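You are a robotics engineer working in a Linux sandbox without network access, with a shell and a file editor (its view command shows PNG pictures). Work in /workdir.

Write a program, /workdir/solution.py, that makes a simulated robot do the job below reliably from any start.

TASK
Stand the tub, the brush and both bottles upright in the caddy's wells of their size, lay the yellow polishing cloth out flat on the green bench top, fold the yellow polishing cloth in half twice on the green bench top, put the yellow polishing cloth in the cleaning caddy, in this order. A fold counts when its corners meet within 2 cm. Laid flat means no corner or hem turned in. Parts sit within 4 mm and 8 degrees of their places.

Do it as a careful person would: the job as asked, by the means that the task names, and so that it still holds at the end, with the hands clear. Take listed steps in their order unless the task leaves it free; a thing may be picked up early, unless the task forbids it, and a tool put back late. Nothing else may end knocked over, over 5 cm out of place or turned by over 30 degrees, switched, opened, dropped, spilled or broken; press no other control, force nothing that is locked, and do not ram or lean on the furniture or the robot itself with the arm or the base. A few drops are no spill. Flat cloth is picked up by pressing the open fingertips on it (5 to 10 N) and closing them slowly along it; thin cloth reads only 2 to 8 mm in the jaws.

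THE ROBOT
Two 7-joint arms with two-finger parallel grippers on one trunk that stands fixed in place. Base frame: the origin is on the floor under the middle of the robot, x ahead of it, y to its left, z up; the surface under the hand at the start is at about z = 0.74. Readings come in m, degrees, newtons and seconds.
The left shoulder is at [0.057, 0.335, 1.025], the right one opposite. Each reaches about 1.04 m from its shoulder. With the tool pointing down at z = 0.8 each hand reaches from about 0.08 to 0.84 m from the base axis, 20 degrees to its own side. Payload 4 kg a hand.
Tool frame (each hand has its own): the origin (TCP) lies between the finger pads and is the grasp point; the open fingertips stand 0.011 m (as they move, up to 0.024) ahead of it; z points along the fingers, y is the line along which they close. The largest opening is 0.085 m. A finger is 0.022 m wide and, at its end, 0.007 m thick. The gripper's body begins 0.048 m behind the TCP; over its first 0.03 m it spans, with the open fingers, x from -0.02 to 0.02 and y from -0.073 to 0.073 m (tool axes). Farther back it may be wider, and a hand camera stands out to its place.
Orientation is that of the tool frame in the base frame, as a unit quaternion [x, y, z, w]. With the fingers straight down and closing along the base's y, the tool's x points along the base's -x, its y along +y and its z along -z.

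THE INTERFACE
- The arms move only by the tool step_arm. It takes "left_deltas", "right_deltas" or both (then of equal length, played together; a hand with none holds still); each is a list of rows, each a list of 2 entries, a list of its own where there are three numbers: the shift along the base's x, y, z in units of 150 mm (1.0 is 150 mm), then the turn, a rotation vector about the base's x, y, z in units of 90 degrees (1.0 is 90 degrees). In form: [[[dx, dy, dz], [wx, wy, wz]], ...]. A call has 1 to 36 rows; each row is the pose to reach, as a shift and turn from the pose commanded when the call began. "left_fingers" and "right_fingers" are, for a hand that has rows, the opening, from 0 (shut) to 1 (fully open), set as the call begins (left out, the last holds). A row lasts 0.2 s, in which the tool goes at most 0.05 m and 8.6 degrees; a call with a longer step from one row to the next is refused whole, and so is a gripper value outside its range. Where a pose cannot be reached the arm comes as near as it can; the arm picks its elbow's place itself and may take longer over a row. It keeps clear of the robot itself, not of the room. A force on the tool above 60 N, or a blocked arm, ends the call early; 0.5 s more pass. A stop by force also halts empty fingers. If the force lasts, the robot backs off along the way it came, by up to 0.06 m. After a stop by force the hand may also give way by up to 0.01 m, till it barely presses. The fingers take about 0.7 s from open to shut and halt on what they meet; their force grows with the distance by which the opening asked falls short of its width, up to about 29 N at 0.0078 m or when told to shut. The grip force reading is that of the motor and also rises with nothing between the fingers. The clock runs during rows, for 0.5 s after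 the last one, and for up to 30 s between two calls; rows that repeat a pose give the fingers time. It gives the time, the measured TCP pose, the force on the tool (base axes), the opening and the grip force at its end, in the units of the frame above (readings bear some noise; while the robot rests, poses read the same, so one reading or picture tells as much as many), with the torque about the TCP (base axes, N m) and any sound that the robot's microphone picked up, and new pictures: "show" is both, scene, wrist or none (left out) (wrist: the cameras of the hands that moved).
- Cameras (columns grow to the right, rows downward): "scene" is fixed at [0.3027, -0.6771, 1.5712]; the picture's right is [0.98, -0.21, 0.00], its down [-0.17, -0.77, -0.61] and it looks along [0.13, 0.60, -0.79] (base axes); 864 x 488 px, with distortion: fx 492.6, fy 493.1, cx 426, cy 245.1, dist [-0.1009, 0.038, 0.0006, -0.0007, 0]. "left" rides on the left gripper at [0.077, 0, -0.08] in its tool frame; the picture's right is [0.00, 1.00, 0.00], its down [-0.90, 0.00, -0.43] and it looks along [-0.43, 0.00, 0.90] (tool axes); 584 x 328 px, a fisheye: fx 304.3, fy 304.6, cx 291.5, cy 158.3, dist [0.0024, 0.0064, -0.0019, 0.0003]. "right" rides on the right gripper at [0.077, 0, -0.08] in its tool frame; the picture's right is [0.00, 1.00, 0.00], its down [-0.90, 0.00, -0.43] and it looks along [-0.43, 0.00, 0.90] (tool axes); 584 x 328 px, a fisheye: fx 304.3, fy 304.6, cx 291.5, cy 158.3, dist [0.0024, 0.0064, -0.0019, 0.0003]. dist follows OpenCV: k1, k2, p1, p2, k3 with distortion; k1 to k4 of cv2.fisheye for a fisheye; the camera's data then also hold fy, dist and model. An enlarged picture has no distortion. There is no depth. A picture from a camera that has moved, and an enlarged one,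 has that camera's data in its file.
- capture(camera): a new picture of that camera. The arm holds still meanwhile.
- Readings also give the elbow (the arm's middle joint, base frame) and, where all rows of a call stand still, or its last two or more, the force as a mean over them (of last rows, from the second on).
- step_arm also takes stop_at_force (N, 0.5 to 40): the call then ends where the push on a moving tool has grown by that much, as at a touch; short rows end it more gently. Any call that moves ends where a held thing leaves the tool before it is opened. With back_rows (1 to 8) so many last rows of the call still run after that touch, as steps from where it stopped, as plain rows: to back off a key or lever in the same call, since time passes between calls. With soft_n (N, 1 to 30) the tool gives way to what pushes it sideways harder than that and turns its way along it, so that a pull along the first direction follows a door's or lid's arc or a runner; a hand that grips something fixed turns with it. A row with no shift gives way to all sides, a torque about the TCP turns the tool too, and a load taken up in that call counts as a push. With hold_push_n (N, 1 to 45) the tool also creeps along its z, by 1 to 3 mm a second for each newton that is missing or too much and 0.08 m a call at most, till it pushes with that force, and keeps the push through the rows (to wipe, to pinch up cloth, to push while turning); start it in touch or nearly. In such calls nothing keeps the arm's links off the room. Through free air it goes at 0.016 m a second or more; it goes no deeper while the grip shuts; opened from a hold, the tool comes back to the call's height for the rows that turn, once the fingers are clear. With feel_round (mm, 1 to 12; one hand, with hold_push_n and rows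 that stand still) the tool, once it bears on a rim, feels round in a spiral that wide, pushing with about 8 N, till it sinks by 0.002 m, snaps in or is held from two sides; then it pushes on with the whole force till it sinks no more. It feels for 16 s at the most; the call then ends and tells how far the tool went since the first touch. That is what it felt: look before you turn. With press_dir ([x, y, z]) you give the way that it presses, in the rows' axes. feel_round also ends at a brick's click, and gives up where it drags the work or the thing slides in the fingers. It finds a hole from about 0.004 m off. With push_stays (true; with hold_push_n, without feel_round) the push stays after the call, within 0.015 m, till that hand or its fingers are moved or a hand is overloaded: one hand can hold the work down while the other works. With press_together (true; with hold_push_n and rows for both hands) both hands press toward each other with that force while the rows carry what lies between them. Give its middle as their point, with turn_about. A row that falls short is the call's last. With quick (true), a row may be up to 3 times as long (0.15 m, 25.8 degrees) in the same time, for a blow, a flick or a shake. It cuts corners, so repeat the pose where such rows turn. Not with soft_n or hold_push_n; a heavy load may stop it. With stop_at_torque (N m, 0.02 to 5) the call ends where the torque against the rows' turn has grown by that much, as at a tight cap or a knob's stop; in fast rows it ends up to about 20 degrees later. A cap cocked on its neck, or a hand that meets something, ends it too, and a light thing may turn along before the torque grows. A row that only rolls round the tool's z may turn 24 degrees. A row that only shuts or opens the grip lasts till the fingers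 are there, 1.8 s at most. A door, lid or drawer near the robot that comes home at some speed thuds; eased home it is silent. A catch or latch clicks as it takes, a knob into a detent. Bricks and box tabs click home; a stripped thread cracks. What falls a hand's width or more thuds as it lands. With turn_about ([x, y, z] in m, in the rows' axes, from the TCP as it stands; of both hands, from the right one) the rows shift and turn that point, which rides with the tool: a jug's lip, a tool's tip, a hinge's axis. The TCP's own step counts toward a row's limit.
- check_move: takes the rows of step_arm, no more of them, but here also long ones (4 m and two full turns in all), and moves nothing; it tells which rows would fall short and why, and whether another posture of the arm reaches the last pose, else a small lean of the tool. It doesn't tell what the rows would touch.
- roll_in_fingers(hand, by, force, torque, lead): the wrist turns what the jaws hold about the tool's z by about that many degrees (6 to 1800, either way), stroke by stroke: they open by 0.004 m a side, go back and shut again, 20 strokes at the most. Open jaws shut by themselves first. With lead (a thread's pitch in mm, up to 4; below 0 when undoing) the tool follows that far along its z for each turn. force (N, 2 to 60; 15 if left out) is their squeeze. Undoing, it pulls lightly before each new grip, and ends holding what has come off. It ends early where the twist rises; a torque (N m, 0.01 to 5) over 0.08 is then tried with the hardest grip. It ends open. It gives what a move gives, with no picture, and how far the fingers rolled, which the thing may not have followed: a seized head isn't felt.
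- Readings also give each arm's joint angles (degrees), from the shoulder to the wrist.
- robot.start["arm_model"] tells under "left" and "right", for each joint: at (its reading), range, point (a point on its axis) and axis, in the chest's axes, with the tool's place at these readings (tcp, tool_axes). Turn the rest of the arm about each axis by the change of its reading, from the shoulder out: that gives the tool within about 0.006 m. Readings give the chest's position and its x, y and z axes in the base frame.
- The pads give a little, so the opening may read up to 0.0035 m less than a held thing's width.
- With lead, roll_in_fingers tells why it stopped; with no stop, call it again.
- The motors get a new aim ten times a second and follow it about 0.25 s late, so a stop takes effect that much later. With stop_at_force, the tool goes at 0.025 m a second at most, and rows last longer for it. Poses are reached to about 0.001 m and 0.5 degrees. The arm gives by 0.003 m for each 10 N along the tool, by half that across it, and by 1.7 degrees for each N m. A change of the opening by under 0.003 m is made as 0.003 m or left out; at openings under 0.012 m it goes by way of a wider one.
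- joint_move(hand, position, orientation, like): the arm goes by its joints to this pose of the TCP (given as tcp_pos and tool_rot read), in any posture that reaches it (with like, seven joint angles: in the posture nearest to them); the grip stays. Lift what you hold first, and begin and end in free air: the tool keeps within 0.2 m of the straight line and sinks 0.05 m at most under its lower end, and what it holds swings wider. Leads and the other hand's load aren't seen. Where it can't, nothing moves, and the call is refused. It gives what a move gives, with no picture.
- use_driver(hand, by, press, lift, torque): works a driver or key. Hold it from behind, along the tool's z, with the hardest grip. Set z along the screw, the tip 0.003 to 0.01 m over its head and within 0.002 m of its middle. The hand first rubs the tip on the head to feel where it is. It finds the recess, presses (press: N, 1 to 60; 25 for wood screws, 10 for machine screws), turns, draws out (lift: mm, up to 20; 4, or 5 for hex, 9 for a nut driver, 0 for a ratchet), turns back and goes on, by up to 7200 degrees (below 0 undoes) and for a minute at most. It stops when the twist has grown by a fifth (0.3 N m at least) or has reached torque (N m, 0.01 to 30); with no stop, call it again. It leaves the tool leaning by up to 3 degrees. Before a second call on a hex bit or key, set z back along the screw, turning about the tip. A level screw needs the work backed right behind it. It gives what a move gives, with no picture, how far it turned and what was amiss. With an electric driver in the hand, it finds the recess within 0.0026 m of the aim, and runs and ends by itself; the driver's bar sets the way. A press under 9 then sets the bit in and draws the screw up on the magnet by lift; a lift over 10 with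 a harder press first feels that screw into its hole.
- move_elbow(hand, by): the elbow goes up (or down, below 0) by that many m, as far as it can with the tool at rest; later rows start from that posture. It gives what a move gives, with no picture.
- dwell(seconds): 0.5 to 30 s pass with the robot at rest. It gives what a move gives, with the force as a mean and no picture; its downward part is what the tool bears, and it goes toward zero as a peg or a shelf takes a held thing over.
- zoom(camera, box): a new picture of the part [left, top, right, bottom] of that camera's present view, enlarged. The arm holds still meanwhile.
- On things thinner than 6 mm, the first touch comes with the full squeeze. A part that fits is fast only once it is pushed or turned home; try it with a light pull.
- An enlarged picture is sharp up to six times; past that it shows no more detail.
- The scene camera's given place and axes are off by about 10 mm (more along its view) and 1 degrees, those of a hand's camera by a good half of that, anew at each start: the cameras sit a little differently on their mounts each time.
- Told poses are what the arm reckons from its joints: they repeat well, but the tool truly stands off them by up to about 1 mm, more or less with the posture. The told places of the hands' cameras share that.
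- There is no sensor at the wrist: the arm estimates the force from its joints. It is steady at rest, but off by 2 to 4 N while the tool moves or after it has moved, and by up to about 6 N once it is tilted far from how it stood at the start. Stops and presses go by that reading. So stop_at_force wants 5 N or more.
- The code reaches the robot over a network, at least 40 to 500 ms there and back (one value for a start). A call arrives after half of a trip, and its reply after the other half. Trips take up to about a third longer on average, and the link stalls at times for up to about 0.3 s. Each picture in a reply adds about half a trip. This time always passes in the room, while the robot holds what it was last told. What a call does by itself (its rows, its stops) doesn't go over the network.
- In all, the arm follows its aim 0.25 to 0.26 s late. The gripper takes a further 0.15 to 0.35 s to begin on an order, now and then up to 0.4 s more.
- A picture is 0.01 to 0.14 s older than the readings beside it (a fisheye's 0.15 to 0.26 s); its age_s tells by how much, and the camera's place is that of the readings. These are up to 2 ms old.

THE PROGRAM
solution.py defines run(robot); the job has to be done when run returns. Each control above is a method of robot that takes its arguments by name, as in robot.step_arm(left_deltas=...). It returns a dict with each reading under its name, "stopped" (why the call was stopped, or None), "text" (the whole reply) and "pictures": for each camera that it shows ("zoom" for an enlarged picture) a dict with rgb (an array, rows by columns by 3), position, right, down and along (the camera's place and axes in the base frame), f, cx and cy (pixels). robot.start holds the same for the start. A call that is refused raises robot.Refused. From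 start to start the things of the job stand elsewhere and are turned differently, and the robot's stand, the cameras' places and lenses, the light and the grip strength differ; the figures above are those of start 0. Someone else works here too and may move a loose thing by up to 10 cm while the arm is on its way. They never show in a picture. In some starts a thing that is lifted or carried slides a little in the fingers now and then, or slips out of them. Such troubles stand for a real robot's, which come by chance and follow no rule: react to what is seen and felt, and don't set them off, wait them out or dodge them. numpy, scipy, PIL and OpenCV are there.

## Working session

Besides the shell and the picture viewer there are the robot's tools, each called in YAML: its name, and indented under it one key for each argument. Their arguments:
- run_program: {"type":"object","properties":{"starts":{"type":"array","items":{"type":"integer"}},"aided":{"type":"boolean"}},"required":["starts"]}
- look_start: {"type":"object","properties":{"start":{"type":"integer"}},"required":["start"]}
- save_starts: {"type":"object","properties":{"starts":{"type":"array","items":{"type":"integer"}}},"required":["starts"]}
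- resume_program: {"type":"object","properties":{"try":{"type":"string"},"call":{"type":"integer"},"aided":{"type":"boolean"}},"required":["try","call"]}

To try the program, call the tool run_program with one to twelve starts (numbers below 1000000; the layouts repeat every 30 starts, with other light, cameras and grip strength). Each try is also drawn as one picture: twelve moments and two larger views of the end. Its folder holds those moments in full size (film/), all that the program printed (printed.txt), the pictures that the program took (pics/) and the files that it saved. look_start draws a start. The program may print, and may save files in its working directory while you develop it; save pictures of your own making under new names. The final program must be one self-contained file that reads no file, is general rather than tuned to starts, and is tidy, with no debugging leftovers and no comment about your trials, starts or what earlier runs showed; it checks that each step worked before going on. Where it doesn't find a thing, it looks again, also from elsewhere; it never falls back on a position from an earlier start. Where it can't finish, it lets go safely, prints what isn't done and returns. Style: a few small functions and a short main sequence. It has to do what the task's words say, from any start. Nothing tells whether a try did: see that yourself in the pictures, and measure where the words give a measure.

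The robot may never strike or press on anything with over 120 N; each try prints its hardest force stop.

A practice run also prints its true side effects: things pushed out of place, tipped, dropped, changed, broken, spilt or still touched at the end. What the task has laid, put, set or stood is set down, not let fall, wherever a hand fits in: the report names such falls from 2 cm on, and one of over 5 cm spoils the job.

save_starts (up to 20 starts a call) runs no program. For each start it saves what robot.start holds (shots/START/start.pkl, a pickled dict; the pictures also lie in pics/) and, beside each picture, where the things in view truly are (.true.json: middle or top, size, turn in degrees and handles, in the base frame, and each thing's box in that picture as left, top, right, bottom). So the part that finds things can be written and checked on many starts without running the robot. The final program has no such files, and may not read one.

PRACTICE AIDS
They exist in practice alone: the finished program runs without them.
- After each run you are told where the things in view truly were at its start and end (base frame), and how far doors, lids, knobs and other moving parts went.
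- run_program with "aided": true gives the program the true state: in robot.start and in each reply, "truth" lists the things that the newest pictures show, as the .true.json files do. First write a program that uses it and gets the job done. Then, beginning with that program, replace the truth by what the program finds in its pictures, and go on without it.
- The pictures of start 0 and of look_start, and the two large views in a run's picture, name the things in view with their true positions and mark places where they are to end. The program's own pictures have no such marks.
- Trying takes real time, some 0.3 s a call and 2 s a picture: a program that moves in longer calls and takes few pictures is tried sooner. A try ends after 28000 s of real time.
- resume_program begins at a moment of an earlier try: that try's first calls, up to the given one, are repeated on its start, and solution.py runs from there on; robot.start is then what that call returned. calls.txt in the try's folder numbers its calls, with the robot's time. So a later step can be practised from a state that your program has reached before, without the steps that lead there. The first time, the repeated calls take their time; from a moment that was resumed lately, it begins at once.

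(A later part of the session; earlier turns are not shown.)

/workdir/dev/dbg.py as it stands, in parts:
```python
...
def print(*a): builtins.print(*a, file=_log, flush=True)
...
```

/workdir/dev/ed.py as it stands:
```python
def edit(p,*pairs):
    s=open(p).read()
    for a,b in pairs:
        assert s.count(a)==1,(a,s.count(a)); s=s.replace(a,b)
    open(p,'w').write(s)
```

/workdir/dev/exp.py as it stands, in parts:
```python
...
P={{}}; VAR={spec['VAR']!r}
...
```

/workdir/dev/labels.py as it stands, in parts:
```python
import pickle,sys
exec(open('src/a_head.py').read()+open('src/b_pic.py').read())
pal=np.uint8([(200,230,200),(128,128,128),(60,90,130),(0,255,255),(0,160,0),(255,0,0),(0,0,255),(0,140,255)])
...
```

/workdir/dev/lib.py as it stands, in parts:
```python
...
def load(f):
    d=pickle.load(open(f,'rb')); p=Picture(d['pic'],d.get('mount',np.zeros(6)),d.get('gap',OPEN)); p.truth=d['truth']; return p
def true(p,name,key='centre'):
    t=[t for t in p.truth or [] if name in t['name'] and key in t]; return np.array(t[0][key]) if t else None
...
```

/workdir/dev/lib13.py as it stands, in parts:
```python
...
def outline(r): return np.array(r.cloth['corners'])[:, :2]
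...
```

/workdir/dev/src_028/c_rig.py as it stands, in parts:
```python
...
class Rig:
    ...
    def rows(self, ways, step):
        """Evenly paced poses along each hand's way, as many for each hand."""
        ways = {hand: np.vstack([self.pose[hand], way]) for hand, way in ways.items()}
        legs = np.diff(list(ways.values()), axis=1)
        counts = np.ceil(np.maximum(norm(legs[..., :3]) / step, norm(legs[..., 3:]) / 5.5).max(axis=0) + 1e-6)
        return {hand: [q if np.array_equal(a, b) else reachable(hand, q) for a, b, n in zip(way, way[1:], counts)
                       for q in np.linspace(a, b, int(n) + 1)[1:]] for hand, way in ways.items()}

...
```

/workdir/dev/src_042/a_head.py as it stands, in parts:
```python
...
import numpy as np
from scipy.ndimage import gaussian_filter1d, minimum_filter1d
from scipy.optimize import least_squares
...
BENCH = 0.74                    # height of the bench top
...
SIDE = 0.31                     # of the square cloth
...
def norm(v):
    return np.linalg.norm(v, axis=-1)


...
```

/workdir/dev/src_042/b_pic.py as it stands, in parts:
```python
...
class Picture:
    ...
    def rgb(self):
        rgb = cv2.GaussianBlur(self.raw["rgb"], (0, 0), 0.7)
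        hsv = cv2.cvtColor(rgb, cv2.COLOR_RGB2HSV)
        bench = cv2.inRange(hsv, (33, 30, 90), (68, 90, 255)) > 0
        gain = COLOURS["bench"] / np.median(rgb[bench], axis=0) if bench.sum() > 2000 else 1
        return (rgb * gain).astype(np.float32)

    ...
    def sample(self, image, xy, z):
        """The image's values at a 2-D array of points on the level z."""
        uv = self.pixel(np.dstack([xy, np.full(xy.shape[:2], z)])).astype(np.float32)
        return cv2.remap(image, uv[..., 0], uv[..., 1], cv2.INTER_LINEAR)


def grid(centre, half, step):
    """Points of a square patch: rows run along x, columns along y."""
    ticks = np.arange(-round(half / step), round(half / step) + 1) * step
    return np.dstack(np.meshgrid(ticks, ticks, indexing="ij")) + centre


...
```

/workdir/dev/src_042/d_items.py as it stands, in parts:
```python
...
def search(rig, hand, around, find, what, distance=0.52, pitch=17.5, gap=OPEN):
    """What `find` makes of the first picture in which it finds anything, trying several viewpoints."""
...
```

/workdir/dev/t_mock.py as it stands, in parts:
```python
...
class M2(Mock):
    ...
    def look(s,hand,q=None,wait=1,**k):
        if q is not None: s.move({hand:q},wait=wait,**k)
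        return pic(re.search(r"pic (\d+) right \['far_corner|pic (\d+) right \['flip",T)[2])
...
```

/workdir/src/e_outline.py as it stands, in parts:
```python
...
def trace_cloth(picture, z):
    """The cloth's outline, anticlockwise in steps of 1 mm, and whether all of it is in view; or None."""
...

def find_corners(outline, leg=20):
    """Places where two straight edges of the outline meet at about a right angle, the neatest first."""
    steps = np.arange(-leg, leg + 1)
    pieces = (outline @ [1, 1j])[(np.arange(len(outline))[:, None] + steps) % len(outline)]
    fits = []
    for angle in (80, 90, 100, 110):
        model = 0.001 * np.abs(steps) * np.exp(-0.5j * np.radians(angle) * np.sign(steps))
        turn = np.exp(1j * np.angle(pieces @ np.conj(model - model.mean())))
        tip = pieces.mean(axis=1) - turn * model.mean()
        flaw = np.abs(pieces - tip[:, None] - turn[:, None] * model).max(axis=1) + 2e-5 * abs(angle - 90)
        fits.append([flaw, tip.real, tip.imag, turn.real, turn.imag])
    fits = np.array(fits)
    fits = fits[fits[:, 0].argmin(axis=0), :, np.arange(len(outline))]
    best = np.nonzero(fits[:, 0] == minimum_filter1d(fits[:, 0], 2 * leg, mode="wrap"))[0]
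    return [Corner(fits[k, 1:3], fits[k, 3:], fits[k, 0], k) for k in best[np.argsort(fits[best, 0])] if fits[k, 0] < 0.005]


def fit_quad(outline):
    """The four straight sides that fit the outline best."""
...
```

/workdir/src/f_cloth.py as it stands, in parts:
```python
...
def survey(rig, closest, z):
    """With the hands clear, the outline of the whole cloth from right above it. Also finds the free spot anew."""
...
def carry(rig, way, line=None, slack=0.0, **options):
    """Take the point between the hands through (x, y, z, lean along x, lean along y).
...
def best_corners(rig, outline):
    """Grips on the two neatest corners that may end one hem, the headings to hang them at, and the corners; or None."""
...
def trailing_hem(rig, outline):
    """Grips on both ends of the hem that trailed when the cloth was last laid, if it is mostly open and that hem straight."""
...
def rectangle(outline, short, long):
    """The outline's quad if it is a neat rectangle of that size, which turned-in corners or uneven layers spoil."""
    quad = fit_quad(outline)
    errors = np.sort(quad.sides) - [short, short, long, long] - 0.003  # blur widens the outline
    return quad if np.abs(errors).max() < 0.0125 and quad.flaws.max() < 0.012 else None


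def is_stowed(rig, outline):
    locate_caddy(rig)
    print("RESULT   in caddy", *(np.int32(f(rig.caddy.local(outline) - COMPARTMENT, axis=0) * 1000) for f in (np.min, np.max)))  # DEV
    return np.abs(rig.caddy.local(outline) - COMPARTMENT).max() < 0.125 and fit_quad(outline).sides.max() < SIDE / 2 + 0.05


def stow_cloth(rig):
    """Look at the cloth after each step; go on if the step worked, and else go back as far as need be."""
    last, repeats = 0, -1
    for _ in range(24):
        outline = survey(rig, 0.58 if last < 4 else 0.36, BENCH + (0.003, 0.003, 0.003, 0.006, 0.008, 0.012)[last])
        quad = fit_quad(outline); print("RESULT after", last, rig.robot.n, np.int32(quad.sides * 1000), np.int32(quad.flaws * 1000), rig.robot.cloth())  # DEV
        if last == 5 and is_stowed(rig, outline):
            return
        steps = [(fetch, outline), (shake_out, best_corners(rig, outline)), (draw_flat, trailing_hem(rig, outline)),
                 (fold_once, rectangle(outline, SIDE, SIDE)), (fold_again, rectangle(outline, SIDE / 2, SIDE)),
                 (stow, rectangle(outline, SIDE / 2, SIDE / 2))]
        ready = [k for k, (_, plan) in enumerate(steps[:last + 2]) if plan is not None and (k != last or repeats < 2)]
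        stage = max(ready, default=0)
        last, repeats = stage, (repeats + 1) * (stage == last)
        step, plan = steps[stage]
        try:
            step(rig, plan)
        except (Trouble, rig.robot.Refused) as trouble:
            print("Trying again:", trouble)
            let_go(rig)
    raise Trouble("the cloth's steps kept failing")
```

```bash
cd /workdir && cat dev/lib.py | head -30 && S=4 W=230 python3 dev/t_end.py 049 050 052 053
```

```text
import pickle,glob,sys,os,builtins
exec(''.join(open(f).read() for f in sorted(glob.glob('/workdir/src/[a-z]_*.py'))))
np.set_printoptions(precision=4,suppress=True,linewidth=200)
def load(f):
    d=pickle.load(open(f,'rb')); p=Picture(d['pic'],d.get('mount',np.zeros(6)),d.get('gap',OPEN)); p.truth=d['truth']; return p
def true(p,name,key='centre'):
    t=[t for t in p.truth or [] if name in t['name'] and key in t]; return np.array(t[0][key]) if t else None
def sheet(ims,c,out='/workdir/pics/v.png'):
    ims=list(ims)
    while len(ims)%c: ims.append(ims[0]*0)
    cv2.imwrite(out,np.vstack([np.hstack(ims[i:i+c]) for i in range(0,len(ims),c)]))
049 1 err 17 [156 154 156 160] [1 1 4 2] area 246
049 2 err 14 [159 156 156 159] [1 2 4 2] area 249
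049 6 err 106 [159 155 156 158] [1 1 3 4] area 248
049 7 err 15 [158 155 156 159] [2 1 4 3] area 248
049 12 err 11 [156 156 156 156] [2 2 3 1] area 245
049 15 err 24 [163 159 157 154] [2 3 2 3] area 251
049 18 err 15 [156 158 158 161] [1 2 4 1] area 252
049 19 err 15 [160 156 156 158] [3 2 4 1] area 250
049 20 err 16 [155 157 159 156] [2 4 3 1] area 247
049 21 err 14 [161 157 156 157] [4 2 3 2] area 251
049 22 err 10 [157 157 156 157] [1 1 4 2] area 248
050 3 err 14 [162 155 157 158] [1 2 3 4] area 251
050 4 err 13 [156 157 156 158] [2 3 3 1] area 248
050 5 err 14 [156 157 157 159] [2 2 4 2] area 248
050 6 err 11 [157 154 157 160] [1 2 2 3] area 248
050 8 err 13 [156 154 155 157] [2 2 2 2] area 244
050 10 err 15 [157 156 156 158] [1 2 3 2] area 248
050 11 err 145 [154 156 157 156] [0 2 3 3] area 245
050 14 err 13 [159 155 158 157] [1 2 3 3] area 249
050 17 err 18 [159 153 154 158] [1 1 3 5] area 246
050 23 err 16 [156 156 156 157] [1 1 2 1] area 246
050 24 err 28 [166 156 157 164] [ 2  2  4 16] area 258
052 150 err 0 [156 154 155 155] [2 2 3 2] area 242
052 151 err 0 [155 159 157 158] [2 2 3 1] area 250
052 152 err 0 [158 160 156 162] [5 3 3 1] area 254
052 153 err 0 [155 160 158 159] [2 2 2 2] area 251
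052 154 err 0 [154 159 159 161] [2 2 3 3] area 252
052 155 err 0 [158 159 156 159] [3 2 4 2] area 251
052 156 err 0 [158 156 157 155] [1 1 3 3] area 247
052 157 err 0 [158 155 156 161] [2 3 3 3] area 249
052 158 err 0 [158 159 157 153] [4 2 3 3] area 247
052 159 err 0 [165 159 156 157] [8 3 2 3] area 254
052 160 err 0 [162 159 159 162] [8 2 5 4] area 258
052 161 err 0 [158 157 157 161] [3 2 4 2] area 252
053 3 err 20 [156 155 158 159] [1 2 4 2] area 249
053 4 err 13 [156 156 157 157] [1 2 2 3] area 247
053 5 err 113 [152 156 156 161] [3 8 8 5] area 244
053 6 err 13 [160 157 156 157] [2 2 4 0] area 250
053 10 err 33 [163 158 158 170] [ 1  2  5 11] area 262
053 11 err 175 [154 156 159 154] [2 2 2 5] area 244
053 14 err 34 [156 158 157 158] [1 2 3 1] area 249
053 15 err 117 [153 152 159 161] [2 4 7 2] area 246
053 17 err 13 [164 160 156 152] [14  3  2  3] area 248
053 23 err 190 [131 157 180 193] [ 5  4 18  3] area 264
053 24 err 17 [161 160 156 154] [4 3 2 2] area 250
```

View /workdir/pics/v.png

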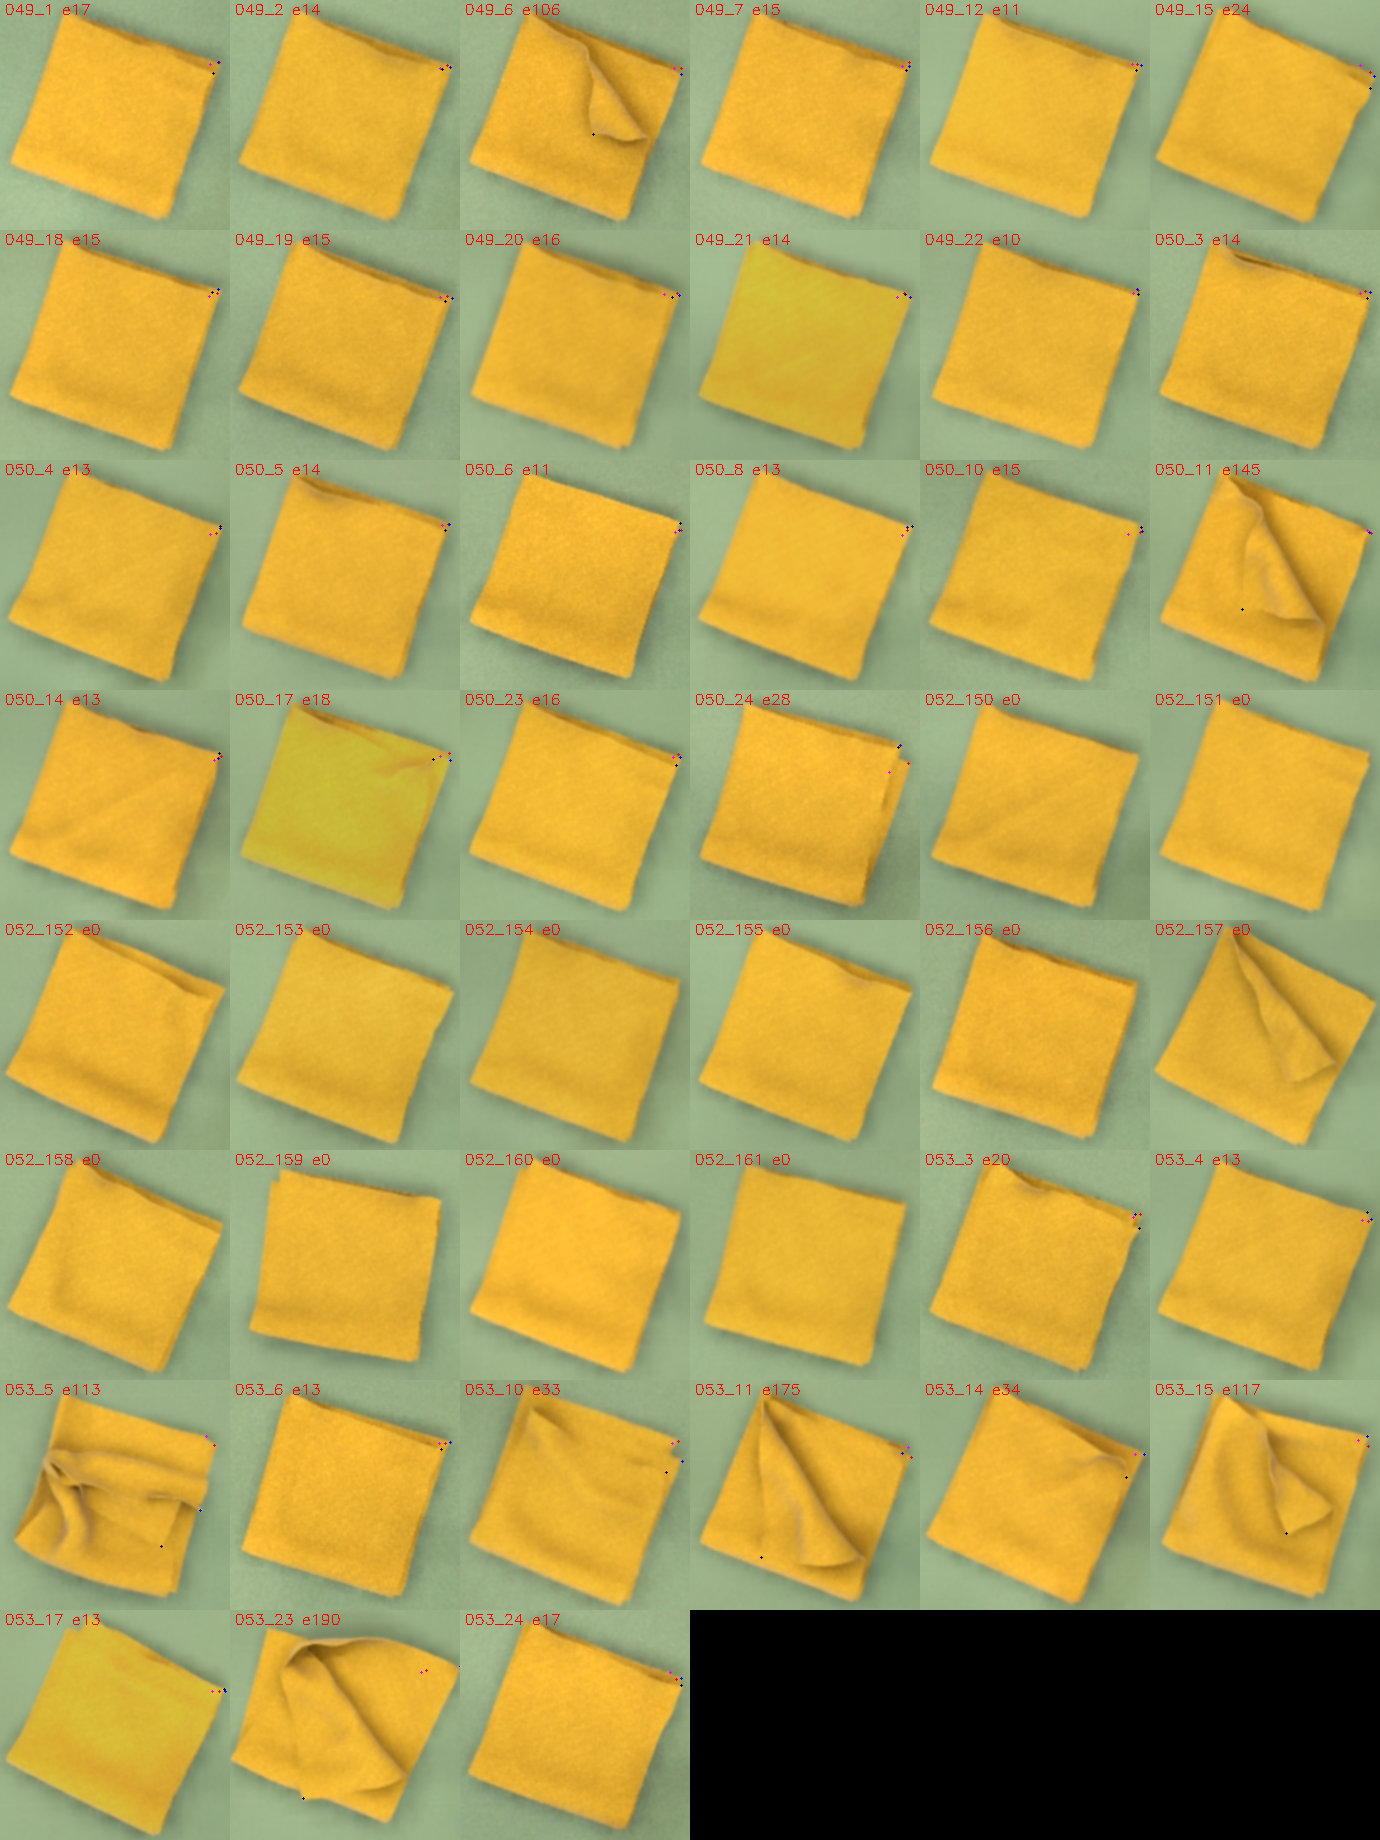

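```bash
cd /workdir && cat > dev/t_rg.py <<'EOF'
exec(open('/workdir/dev/lib.py').read()); import re
def ridge(picture, quad, margin, z, s1=2, s2=6):
    points = grid(quad.corners.mean(axis=0), 0.12, 0.001)
    shade = np.log(picture.sample(picture.rgb[..., 1], points, z) + 10)
    inner = cv2.fillConvexPoly(np.zeros(shade.shape,np.uint8), np.int32((quad.corners - points[0, 0])[:, ::-1] * 1000), 1)
    inner = cv2.erode(inner, cv2.getStructuringElement(cv2.MORPH_ELLIPSE,(2*margin+1,)*2)) > 0
    d = cv2.GaussianBlur(shade,(0,0),s1) - cv2.GaussianBlur(shade,(0,0),s2)
    return np.percentile(np.abs(d[inner]), 99) if inner.any() else 1
stage=os.environ.get('S','4'); rows=[]
for r in sys.argv[1:]:
  for d in sorted(glob.glob(f'/workdir/runs/{r}_start*'),key=lambda d:int(d.split('start')[1])):
    for a in re.findall(r'RESULT after %s (\d+)'%stage,open(d+'/log.txt').read()):
      p=load(glob.glob(f'{d}/{int(a):03d}_*.pkl')[0]); z=.752 if stage=='5' else .748; o=trace_cloth(p,z)[0]; q=fit_quad(o)
      C=true(p,'cloth','own_corners'); C=[] if C is None else C
      e=1000*max([0]+[norm(a-b) for a in C for b in C])
      rows.append((1000*ridge(p,q,20,z),1000*ridge(p,q,25,z),1000*ridge(p,q,30,z),1000*ridge(p,q,20,z,1.5,3),r,d.split('start')[1],e))
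for x in sorted(rows): print('%.0f %.0f %.0f %.0f %s_%s e%.0f'%x)
EOF
python3 dev/t_rg.py 048 049 050 051 052 053 | paste - - - ; echo; S=5 python3 dev/t_rg.py 049 050 051 052 053 | paste - - -
```

```text
14 14 13 10 049_22 e10	14 14 14 8 049_21 e14	14 14 13 8 049_20 e16
14 14 13 9 051_5 e14	14 13 12 10 050_5 e14	14 14 14 9 051_4 e14
15 13 12 9 049_12 e11	15 14 13 10 051_23 e12	15 15 14 9 051_14 e17
15 15 14 10 052_155 e0	15 15 14 11 049_7 e15	15 16 14 10 048_23 e15
16 16 15 9 053_4 e13	16 16 17 9 052_154 e0	16 16 15 11 049_2 e14
16 16 16 10 050_4 e13	16 16 12 9 052_151 e0	16 16 14 9 049_15 e24
16 15 13 10 050_23 e16	16 16 15 10 051_11 e15	16 17 15 9 052_161 e0
16 16 14 9 048_17 e17	16 16 16 10 048_11 e16	17 16 14 10 048_13 e13
17 16 13 9 051_17 e16	17 17 16 12 053_24 e17	17 16 15 10 050_10 e15
17 16 15 11 052_159 e0	17 17 15 10 048_9 e16	17 16 16 12 053_3 e20
17 18 18 10 048_4 e19	17 18 16 11 049_18 e15	17 18 18 11 048_24 e19
17 18 16 8 050_8 e13	18 18 17 12 051_24 e16	18 18 17 10 051_15 e17
18 18 16 12 050_3 e14	18 18 15 9 048_8 e18	18 18 16 12 051_6 e13
18 18 16 11 048_10 e16	18 18 15 10 052_153 e0	18 19 18 12 049_19 e15
18 19 18 12 048_3 e11	19 18 18 13 050_6 e11	19 18 17 12 049_1 e17
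20 19 18 10 053_17 e13	20 20 19 10 052_150 e0	20 18 17 12 052_156 e0
20 19 18 12 050_24 e28	20 20 18 9 052_160 e0	20 20 20 10 050_14 e13
20 20 17 13 053_6 e13	21 21 18 12 051_3 e16	23 22 22 12 052_158 e0
23 23 20 11 048_16 e17	27 25 25 12 053_14 e34	27 19 18 11 048_14 e25
31 29 27 15 050_17 e18	34 31 30 12 052_152 e0	48 48 40 23 051_10 e19
58 47 36 26 053_10 e33	82 80 76 39 053_15 e117	90 90 88 40 052_157 e0
101 96 92 48 049_6 e106	104 106 109 49 053_5 e113	104 105 107 44 050_11 e145
107 105 104 51 053_23 e190	126 123 119 56 053_11 e175	

22 23 23 11 051_5 e9	25 25 25 13 050_6 e13	25 26 24 11 049_7 e86
26 28 26 12 052_155 e0	27 27 27 13 053_6 e14	27 27 25 12 051_23 e11
29 28 25 12 052_151 e0	30 28 27 14 051_10 e49	31 32 30 12 050_4 e16
31 31 31 12 049_21 e16	32 33 30 13 049_22 e13	32 30 27 14 053_24 e9
33 33 30 14 050_5 e13	33 34 29 13 050_14 e34	34 33 33 12 050_10 e21
34 35 30 14 049_20 e17	34 32 30 14 050_17 e21	34 36 33 12 050_3 e18
35 35 32 13 051_11 e17	36 36 35 12 052_154 e0	36 39 41 12 049_19 e12
36 39 42 16 052_159 e0	37 37 34 12 052_156 e0	37 29 26 16 049_1 e17
38 39 39 15 049_6 e23	38 36 36 15 050_23 e27	39 34 32 14 049_2 e13
40 43 46 14 051_15 e14	41 42 43 15 049_15 e32	42 33 32 17 053_4 e23
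43 44 44 15 051_3 e14	43 43 43 15 052_153 e0	43 45 49 15 051_24 e15
44 42 42 15 052_158 e0	44 47 39 15 051_6 e14	45 41 35 15 052_152 e0
45 48 48 15 049_18 e38	46 48 46 15 049_12 e21	50 52 53 15 052_150 e0
52 53 53 18 053_15 e11	52 52 42 16 051_14 e22	57 58 58 18 051_4 e12
57 57 56 20 052_161 e0	61 61 61 21 052_160 e0	64 58 57 25 053_14 e17
67 45 41 23 051_17 e24	86 50 40 38 053_3 e31	99 97 94 48 052_157 e0
109 101 65 50 053_10 e36	122 123 125 60 053_11 e168	124 126 129 58 053_5 e64
149 146 146 80 050_11 e110		
```

```bash
cd /workdir && cat dev/t_st.py | head -30; for r in 051 052 053; do for d in runs/${r}_start*; do echo -n "$(basename $d) "; grep -A3 "\['pinch', 'stow'\]" $d/log.txt | grep -a "pinch', 'stow" | tail -1 | grep -o "g[0-9.]*/[0-9]*" | tr '\n' ' '; grep "'carry', 'stow'" $d/log.txt | tail -1 | grep -o "g[0-9.]*/[0-9]*" | tr '\n' ' '; grep "RESULT after 5" $d/log.txt | head -1 | grep -o "edges.*"; echo; done; done | grep -v '^$'
```

```text
# corner trace during the stow relative to the right hand's fingertips, in the caddy frame (far, left, up); order c0(bottom outer) c3 c2 c1
import re,glob,sys,numpy as np
for d in sorted(glob.glob(f'/workdir/runs/{sys.argv[1]}_start*'),key=lambda d:int(d.split('start')[1])):
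    if len(sys.argv)>2 and sys.argv[2]!='*' and d.split('start')[1] not in sys.argv[2].split(','): continue
    T=open(d+'/log.txt').read(); i=max(T.rfind('RESULT after 4'),T.rfind('f2 done'))
    if i<0 or 'hem_stow' in T: continue
    print('==',d.split('start')[1],*re.findall(r'RESULT variant (.*)',T)); H=None; last=None
    for l in T[T.rfind(' pic ',0,i)-5:].split('\n'):
        m=re.search(r"\| l \[(.*?)\] F(\[.*?\]) (g\S+).*\| r \[(.*?)\] F(\[.*?\]) (g\S+)",l)
        if m: H=np.array(m[4].split(),float); g=(m[3],m[6])
        m=re.search(r"pic \d+ \w+ \['(\w+)'.*?(\[\[.*?\]\])",l)
        if m:
            C=np.array(eval(m[2]))[[0,3,2,1]]
            if last is not None and np.abs(C-last).max()<.0015: continue
            last=C; o=H-[0,0,.024] if H is not None else C.mean(0)*[1,1,0]+[0,0,.74]; D=np.int32(np.round(1000*(C-o)))
            print('  ',m[1].ljust(12),'x',D[:,0],'y',D[:,1],'dz',D[:,2],'z',np.int32(np.round(1000*(C[:,2]-.74))),'max %d'%(1000*max(np.linalg.norm(p-q) for p in C for q in C)),g if H is not None else '')
051_start10 g8.0/22 g11.6/21 g6.8/20 g11.6/22 edges [32, 7, 26, 49] diag [20, 27] z [36, 41, 19, 48]
051_start11 g7.9/22 g8.4/19 g7.9/22 g7.2/19 edges [6, 11, 15, 9] diag [9, 17] z [29, 34, 22, 27]
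051_start14 g7.7/19 g6.0/14 g7.7/18 g6.0/14 edges [7, 7, 14, 22] diag [18, 14] z [38, 36, 24, 37]
051_start15 g9.6/16 g11.5/22 g7.0/10 g11.5/21 edges [6, 11, 7, 10] diag [8, 13] z [32, 40, 33, 29]
051_start17 g6.4/23 g6.7/20 g6.4/23 g6.4/19 edges [6, 6, 17, 23] diag [19, 9] z [26, 25, 13, 24]
051_start23 g6.6/35 g6.6/22 g6.6/34 g6.3/21 edges [5, 10, 11, 7] diag [10, 8] z [29, 33, 22, 28]
051_start24 g8.0/23 g11.6/20 g6.4/18 g11.2/20 edges [5, 14, 6, 9] diag [8, 14] z [27, 40, 34, 26]
051_start3 g7.2/22 g10.8/25 g7.2/22 g10.3/24 edges [9, 9, 14, 11] diag [7, 12] z [25, 33, 19, 23]
051_start4 g5.9/22 g11.9/31 g5.9/21 g11.2/29 edges [5, 11, 10, 8] diag [4, 10] z [27, 33, 29, 27]
051_start5 g5.3/43 g6.8/37 g4.8/43 g6.4/35 edges [6, 6, 3, 9] diag [9, 8] z [13, 18, 20, 11]
051_start6 g9.3/17 g7.0/11 g7.0/12 g6.7/11 edges [5, 10, 14, 8] diag [6, 9] z [31, 37, 25, 30]
051_start8 
052_start150 g6.7/23 g11.2/25 g6.7/22 g11.2/24 
052_start151 g6.8/30 g10.0/38 g6.4/28 g10.0/36 
052_start152 g6.0/28 g8.3/37 g6.0/28 g8.0/36 
052_start153 g6.8/9 g11.2/23 g6.5/8 g11.2/22 
052_start154 g10.8/16 g14.8/20 g7.6/10 g14.8/20 
052_start155 g6.9/32 g6.0/26 g6.0/30 g6.0/26 
052_start156 g6.0/27 g7.6/30 g6.0/26 g7.2/30 
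052_start157 g8.0/15 g7.6/18 g6.0/11 g7.2/17 
052_start158 g9.2/23 g6.8/17 g8.8/22 g6.8/17 
052_start159 g4.8/40 g6.7/34 g4.8/40 g6.7/35 
052_start160 g5.3/28 g10.7/28 g5.3/28 g10.7/28 
052_start161 g6.1/16 g10.9/26 g6.1/16 g11.5/26 
053_start10 g8.4/10 g12.4/22 g6.8/7 g10.8/14 edges [9, 18, 14, 36] diag [31, 24] z [42, 27, 15, 45]
053_start11 g10.3/18 g8.9/19 g9.2/16 g8.9/19 edges [43, 17, 144, 168] diag [158, 55] z [32, 31, 26, 46]
053_start14 g7.7/12 g9.5/20 g7.7/13 g9.2/19 edges [6, 7, 12, 16] diag [12, 9] z [32, 37, 28, 31]
053_start15 g10.0/10 g11.5/14 g8.5/5 g10.7/12 edges [6, 9, 10, 9] diag [3, 11] z [34, 43, 33, 34]
053_start17 
053_start23 
053_start24 g8.4/8 g6.8/6 g8.4/7 g6.8/6 edges [5, 7, 9, 9] diag [4, 8] z [25, 32, 24, 25]
053_start3 g4.0/27 g12.0/24 g4.0/27 g7.9/14 edges [8, 12, 13, 31] diag [25, 17] z [43, 32, 23, 43]
053_start4 g6.6/28 g8.0/29 g6.6/27 g8.0/29 edges [4, 14, 10, 22] diag [22, 15] z [25, 39, 41, 26]
053_start5 g3.5/9 g4.4/7 g3.5/8 g4.8/7 edges [21, 13, 49, 64] diag [48, 17] z [14, 26, 34, 17]
053_start6 g9.6/7 g8.3/4 g8.0/3 g8.0/3 edges [5, 5, 14, 10] diag [9, 9] z [32, 37, 23, 30]
053_start8 
```

```bash
cd /workdir && cat > dev/t_rg.py <<'EOF'
exec(open('/workdir/dev/lib.py').read()); import re
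def roughness(picture, outline, z):
    points = grid(outline.mean(axis=0), 0.25, 0.001)
    shade = np.log(picture.sample(picture.rgb[..., 1], points, z) + 10)
    inside = cv2.fillPoly(np.zeros_like(shade), [np.int32((outline - points[0, 0])[:, ::-1] * 1000)], 1)
    ridges = np.abs(gaussian_filter(shade, 1.5) - gaussian_filter(shade, 3))
    return np.percentile(ridges[distance_transform_edt(inside)>21], 99)
from scipy.ndimage import gaussian_filter, distance_transform_edt
stage=os.environ.get('S','4'); rows=[]
for r in sys.argv[1:]:
  for d in sorted(glob.glob(f'/workdir/runs/{r}_start*'),key=lambda d:int(d.split('start')[1])):
    T=open(d+'/log.txt').read()
    for m in re.finditer(r'RESULT after %s (\d+)'%stage,T):
      a=m[1]; nxt=re.search(r'RESULT after (\d)',T[m.end():])
      p=load(glob.glob(f'{d}/{int(a):03d}_*.pkl')[0]); z=BENCH+(0.003, 0.003, 0.003, 0.006, 0.008, 0.012)[int(stage)]; o=trace_cloth(p,z)[0]; q=fit_quad(o)
      if stage in '23' and not(nxt and int(nxt[1])==int(stage)+1): continue
      C=true(p,'cloth','own_corners'); C=[] if C is None else C
      e=1000*max([0]+[norm(a-b) for a in C for b in C])
      if stage=='3' and len(C): e=1000*max(norm(C[0]-C[3]),norm(C[1]-C[2]))
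      if stage=='2' and len(C): e=1000*(true(p,'cloth','top_z')-.74)
      rows.append((1000*roughness(p,o,z),r,d.split('start')[1],e))
for x in sorted(rows): print('%.0f %s_%s e%.0f'%x)
EOF
for S in 2 3 4 5; do echo "stage $S"; S=$S python3 dev/t_rg.py 049 050 051 052 053 | tail -24 | paste - - - - - - ; done
```

```text
stage 2
7 052_159 e0	7 049_22 e14	7 052_158 e0	8 052_157 e0	8 050_10 e13	8 051_10 e11
8 053_10 e15	8 049_19 e13	8 049_18 e14	8 049_7 e11	8 050_24 e13	9 051_3 e10
9 053_3 e11	9 050_3 e12	9 051_24 e13	9 049_2 e11	9 052_156 e0	9 053_24 e17
9 049_1 e12	10 053_6 e13	10 051_6 e11	10 049_6 e18	10 050_23 e16	10 050_6 e15
stage 3
6 052_155 e0	6 052_150 e0	6 052_159 e0	7 050_10 e13	7 049_22 e7	7 052_158 e0
7 049_18 e9	8 049_19 e7	8 049_2 e7	8 053_10 e10	8 049_7 e8	8 051_24 e5
8 051_10 e10	8 053_24 e5	8 050_3 e6	8 053_3 e8	8 052_156 e0	9 050_24 e20
9 051_3 e9	9 049_1 e8	10 050_6 e7	10 053_6 e10	10 049_6 e5	10 051_6 e6
stage 4
12 052_158 e0	12 050_3 e14	12 053_24 e17	12 049_19 e15	12 052_152 e0	12 050_24 e28
12 051_24 e16	12 053_14 e34	12 051_3 e16	12 052_156 e0	12 049_1 e17	12 051_6 e13
13 050_6 e11	13 053_6 e13	15 050_17 e18	23 051_10 e19	24 053_10 e33	39 053_15 e117
40 052_157 e0	44 050_11 e145	48 053_5 e113	48 049_6 e106	49 053_23 e190	56 053_11 e175
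stage 5
15 053_4 e23	15 050_23 e27	15 051_3 e14	15 049_1 e17	15 051_6 e14	15 052_153 e0
15 051_24 e15	15 051_14 e22	15 049_12 e21	15 052_150 e0	16 049_18 e38	16 052_159 e0
18 053_15 e11	18 051_4 e12	20 051_17 e24	20 052_161 e0	21 052_160 e0	25 053_14 e17
36 053_3 e31	47 052_157 e0	52 053_10 e36	58 053_5 e64	59 053_11 e168	80 050_11 e110
```

```bash
cd /workdir && python3 - <<'EOF'
exec(open('dev/ed.py').read())
edit('src/a_head.py',("from scipy.ndimage import gaussian_filter1d, minimum_filter1d","from scipy.ndimage import distance_transform_edt, gaussian_filter, gaussian_filter1d, minimum_filter1d"))
edit('src/e_outline.py',('''def find_corners(outline, leg=20):''','''def is_smooth(picture, outline, z):
    """Whether no ridge or turned-back layer shows within the outline."""
    points = grid(outline.mean(axis=0), 0.25, 0.001)
    shade = np.log(picture.sample(picture.rgb[..., 1], points, z) + 10)
    inside = cv2.fillPoly(np.zeros_like(shade), [np.int32((outline - points[0, 0])[:, ::-1] * 1000)], 1)
    relief = np.abs(gaussian_filter(shade, 1.5) - gaussian_filter(shade, 3))[distance_transform_edt(inside) > 21]
    print("RESULT   relief", int(1000 * np.percentile(np.r_[relief, 0], 99)))  # DEV
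    return (relief > 0.032).sum() < 0.01 * relief.size


def find_corners(outline, leg=20):'''))
edit('src/f_cloth.py',('''        outline = survey(rig, 0.58 if last < 4 else 0.36, BENCH + (0.003, 0.003, 0.003, 0.006, 0.008, 0.012)[last])
''','''        z = BENCH + (0.003, 0.003, 0.003, 0.006, 0.008, 0.012)[last]
        outline = survey(rig, 0.58 if last < 4 else 0.36, z)
        smooth = is_smooth(rig.picture, outline, z)
'''),("if last == 5 and is_stowed(rig, outline):","if last == 5 and smooth and is_stowed(rig, outline):"),
('''        steps = [(fetch, outline), (shake_out, best_corners(rig, outline)), (draw_flat, trailing_hem(rig, outline)),
                 (fold_once, rectangle(outline, SIDE, SIDE)), (fold_again, rectangle(outline, SIDE / 2, SIDE)),
                 (stow, rectangle(outline, SIDE / 2, SIDE / 2))]
''','''        steps = [(fetch, outline), (shake_out, best_corners(rig, outline)), (draw_flat, trailing_hem(rig, outline))]
        if smooth:
            steps += [(fold_once, rectangle(outline, SIDE, SIDE)), (fold_again, rectangle(outline, SIDE / 2, SIDE)),
                      (stow, rectangle(outline, SIDE / 2, SIDE / 2))]
'''))
EOF
cat > dev/x54.py <<'EOF'
SUB=[("range(24)","range(15)"),
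("thickness=0.0045, aside=None):","thickness=0.0045, aside=None, shut=0):"),
("press_dir=[0, 0, -1], gap=0)","press_dir=[0, 0, -1], gap=shut)"),
("[0, 0, 0.012], gap=0)","[0, 0, 0.012], gap=shut)"),
("0.042, 12, 0.005)","0.042, 12, 0.005)\n    rig.look('right')"),
("[0], 0.07, 14, 0.009)\n","[0], 0.07, 14, 0.009, shut=P['shut'])\n    rig.look('right')\n"),
("    carry(rig, way[2:], step=0.015)\n","    rig.look('right')\n    carry(rig, way[2:], step=0.015)\n"),
("        if last == 5 and smooth and is_stowed(rig, outline):","        if last == P['rej']:\n            smooth = False; P['rej'] = -1; print('RESULT forced')\n        elif last == 5:")]
S=[4,14,24,10,23,11,17,3,6,15,18,7]
VAR={s:dict(shut=[.007,.0055][k%2],rej={24:4,11:4,6:4,23:5}.get(s,-1)) for k,s in enumerate(S)}
EOF
cat dev/t_mock.py | head -30; python3 dev/exp.py dev/x54.py
```

```text
import sys; sys.argv=['x']; __name__='m'
exec(open('/workdir/dev/lib.py').read()); exec(open('/workdir/dev/mock.py').read().split("    def capture")[0]); import re
class M2(Mock):
    n=0
    def cloth(s): return ''
    def step_arm(s,**k):
        r=Mock.step_arm(s,**k); r['left_finger_gap']=r['right_finger_gap']=.003; return r
for st in (4,11,23):
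    d=f'/workdir/runs/041_start{st}'; T=open(d+'/log.txt').read(); pic=lambda n: load(glob.glob(f'{d}/{int(n):03d}_*.pkl')[0])
    P=[pic(n) for n in re.findall(r'RESULT (?:heap|spread|fold1|fold2|stow) (\d+)',T)]; robot=M2(f'x_start{st}'); rig=Rig(robot)
    rig.spot=np.array(re.search(r'RESULT   grips \[(.*?)\]',T)[1].split(),float); cad=find_caddy(P[-1]); it=iter(P)
    def look(s,hand,q=None,wait=1,**k):
        if q is not None: s.move({hand:q},wait=wait,**k)
        return pic(re.search(r"pic (\d+) right \['far_corner|pic (\d+) right \['flip",T)[2])
    Rig.look=look
    def locate_caddy(rig): rig.caddy=cad
    def survey(rig,closest,z):
        rig.rise(); rig.park('left'); rig.swing('right',viewpoint('right',rig.spot,.58)); print('t',round(robot.t)); return trace_cloth(next(it),z)[0]
    stow_cloth(rig); survey=None
    rig.rise(); fetch(rig,trace_cloth(P[-1],.75)[0]); fetch(rig,trace_cloth(P[0],.75)[0]); let_go(rig)
[4, 14, 24, 10, 23, 11, 17, 3, 6, 15, 18, 7]
```

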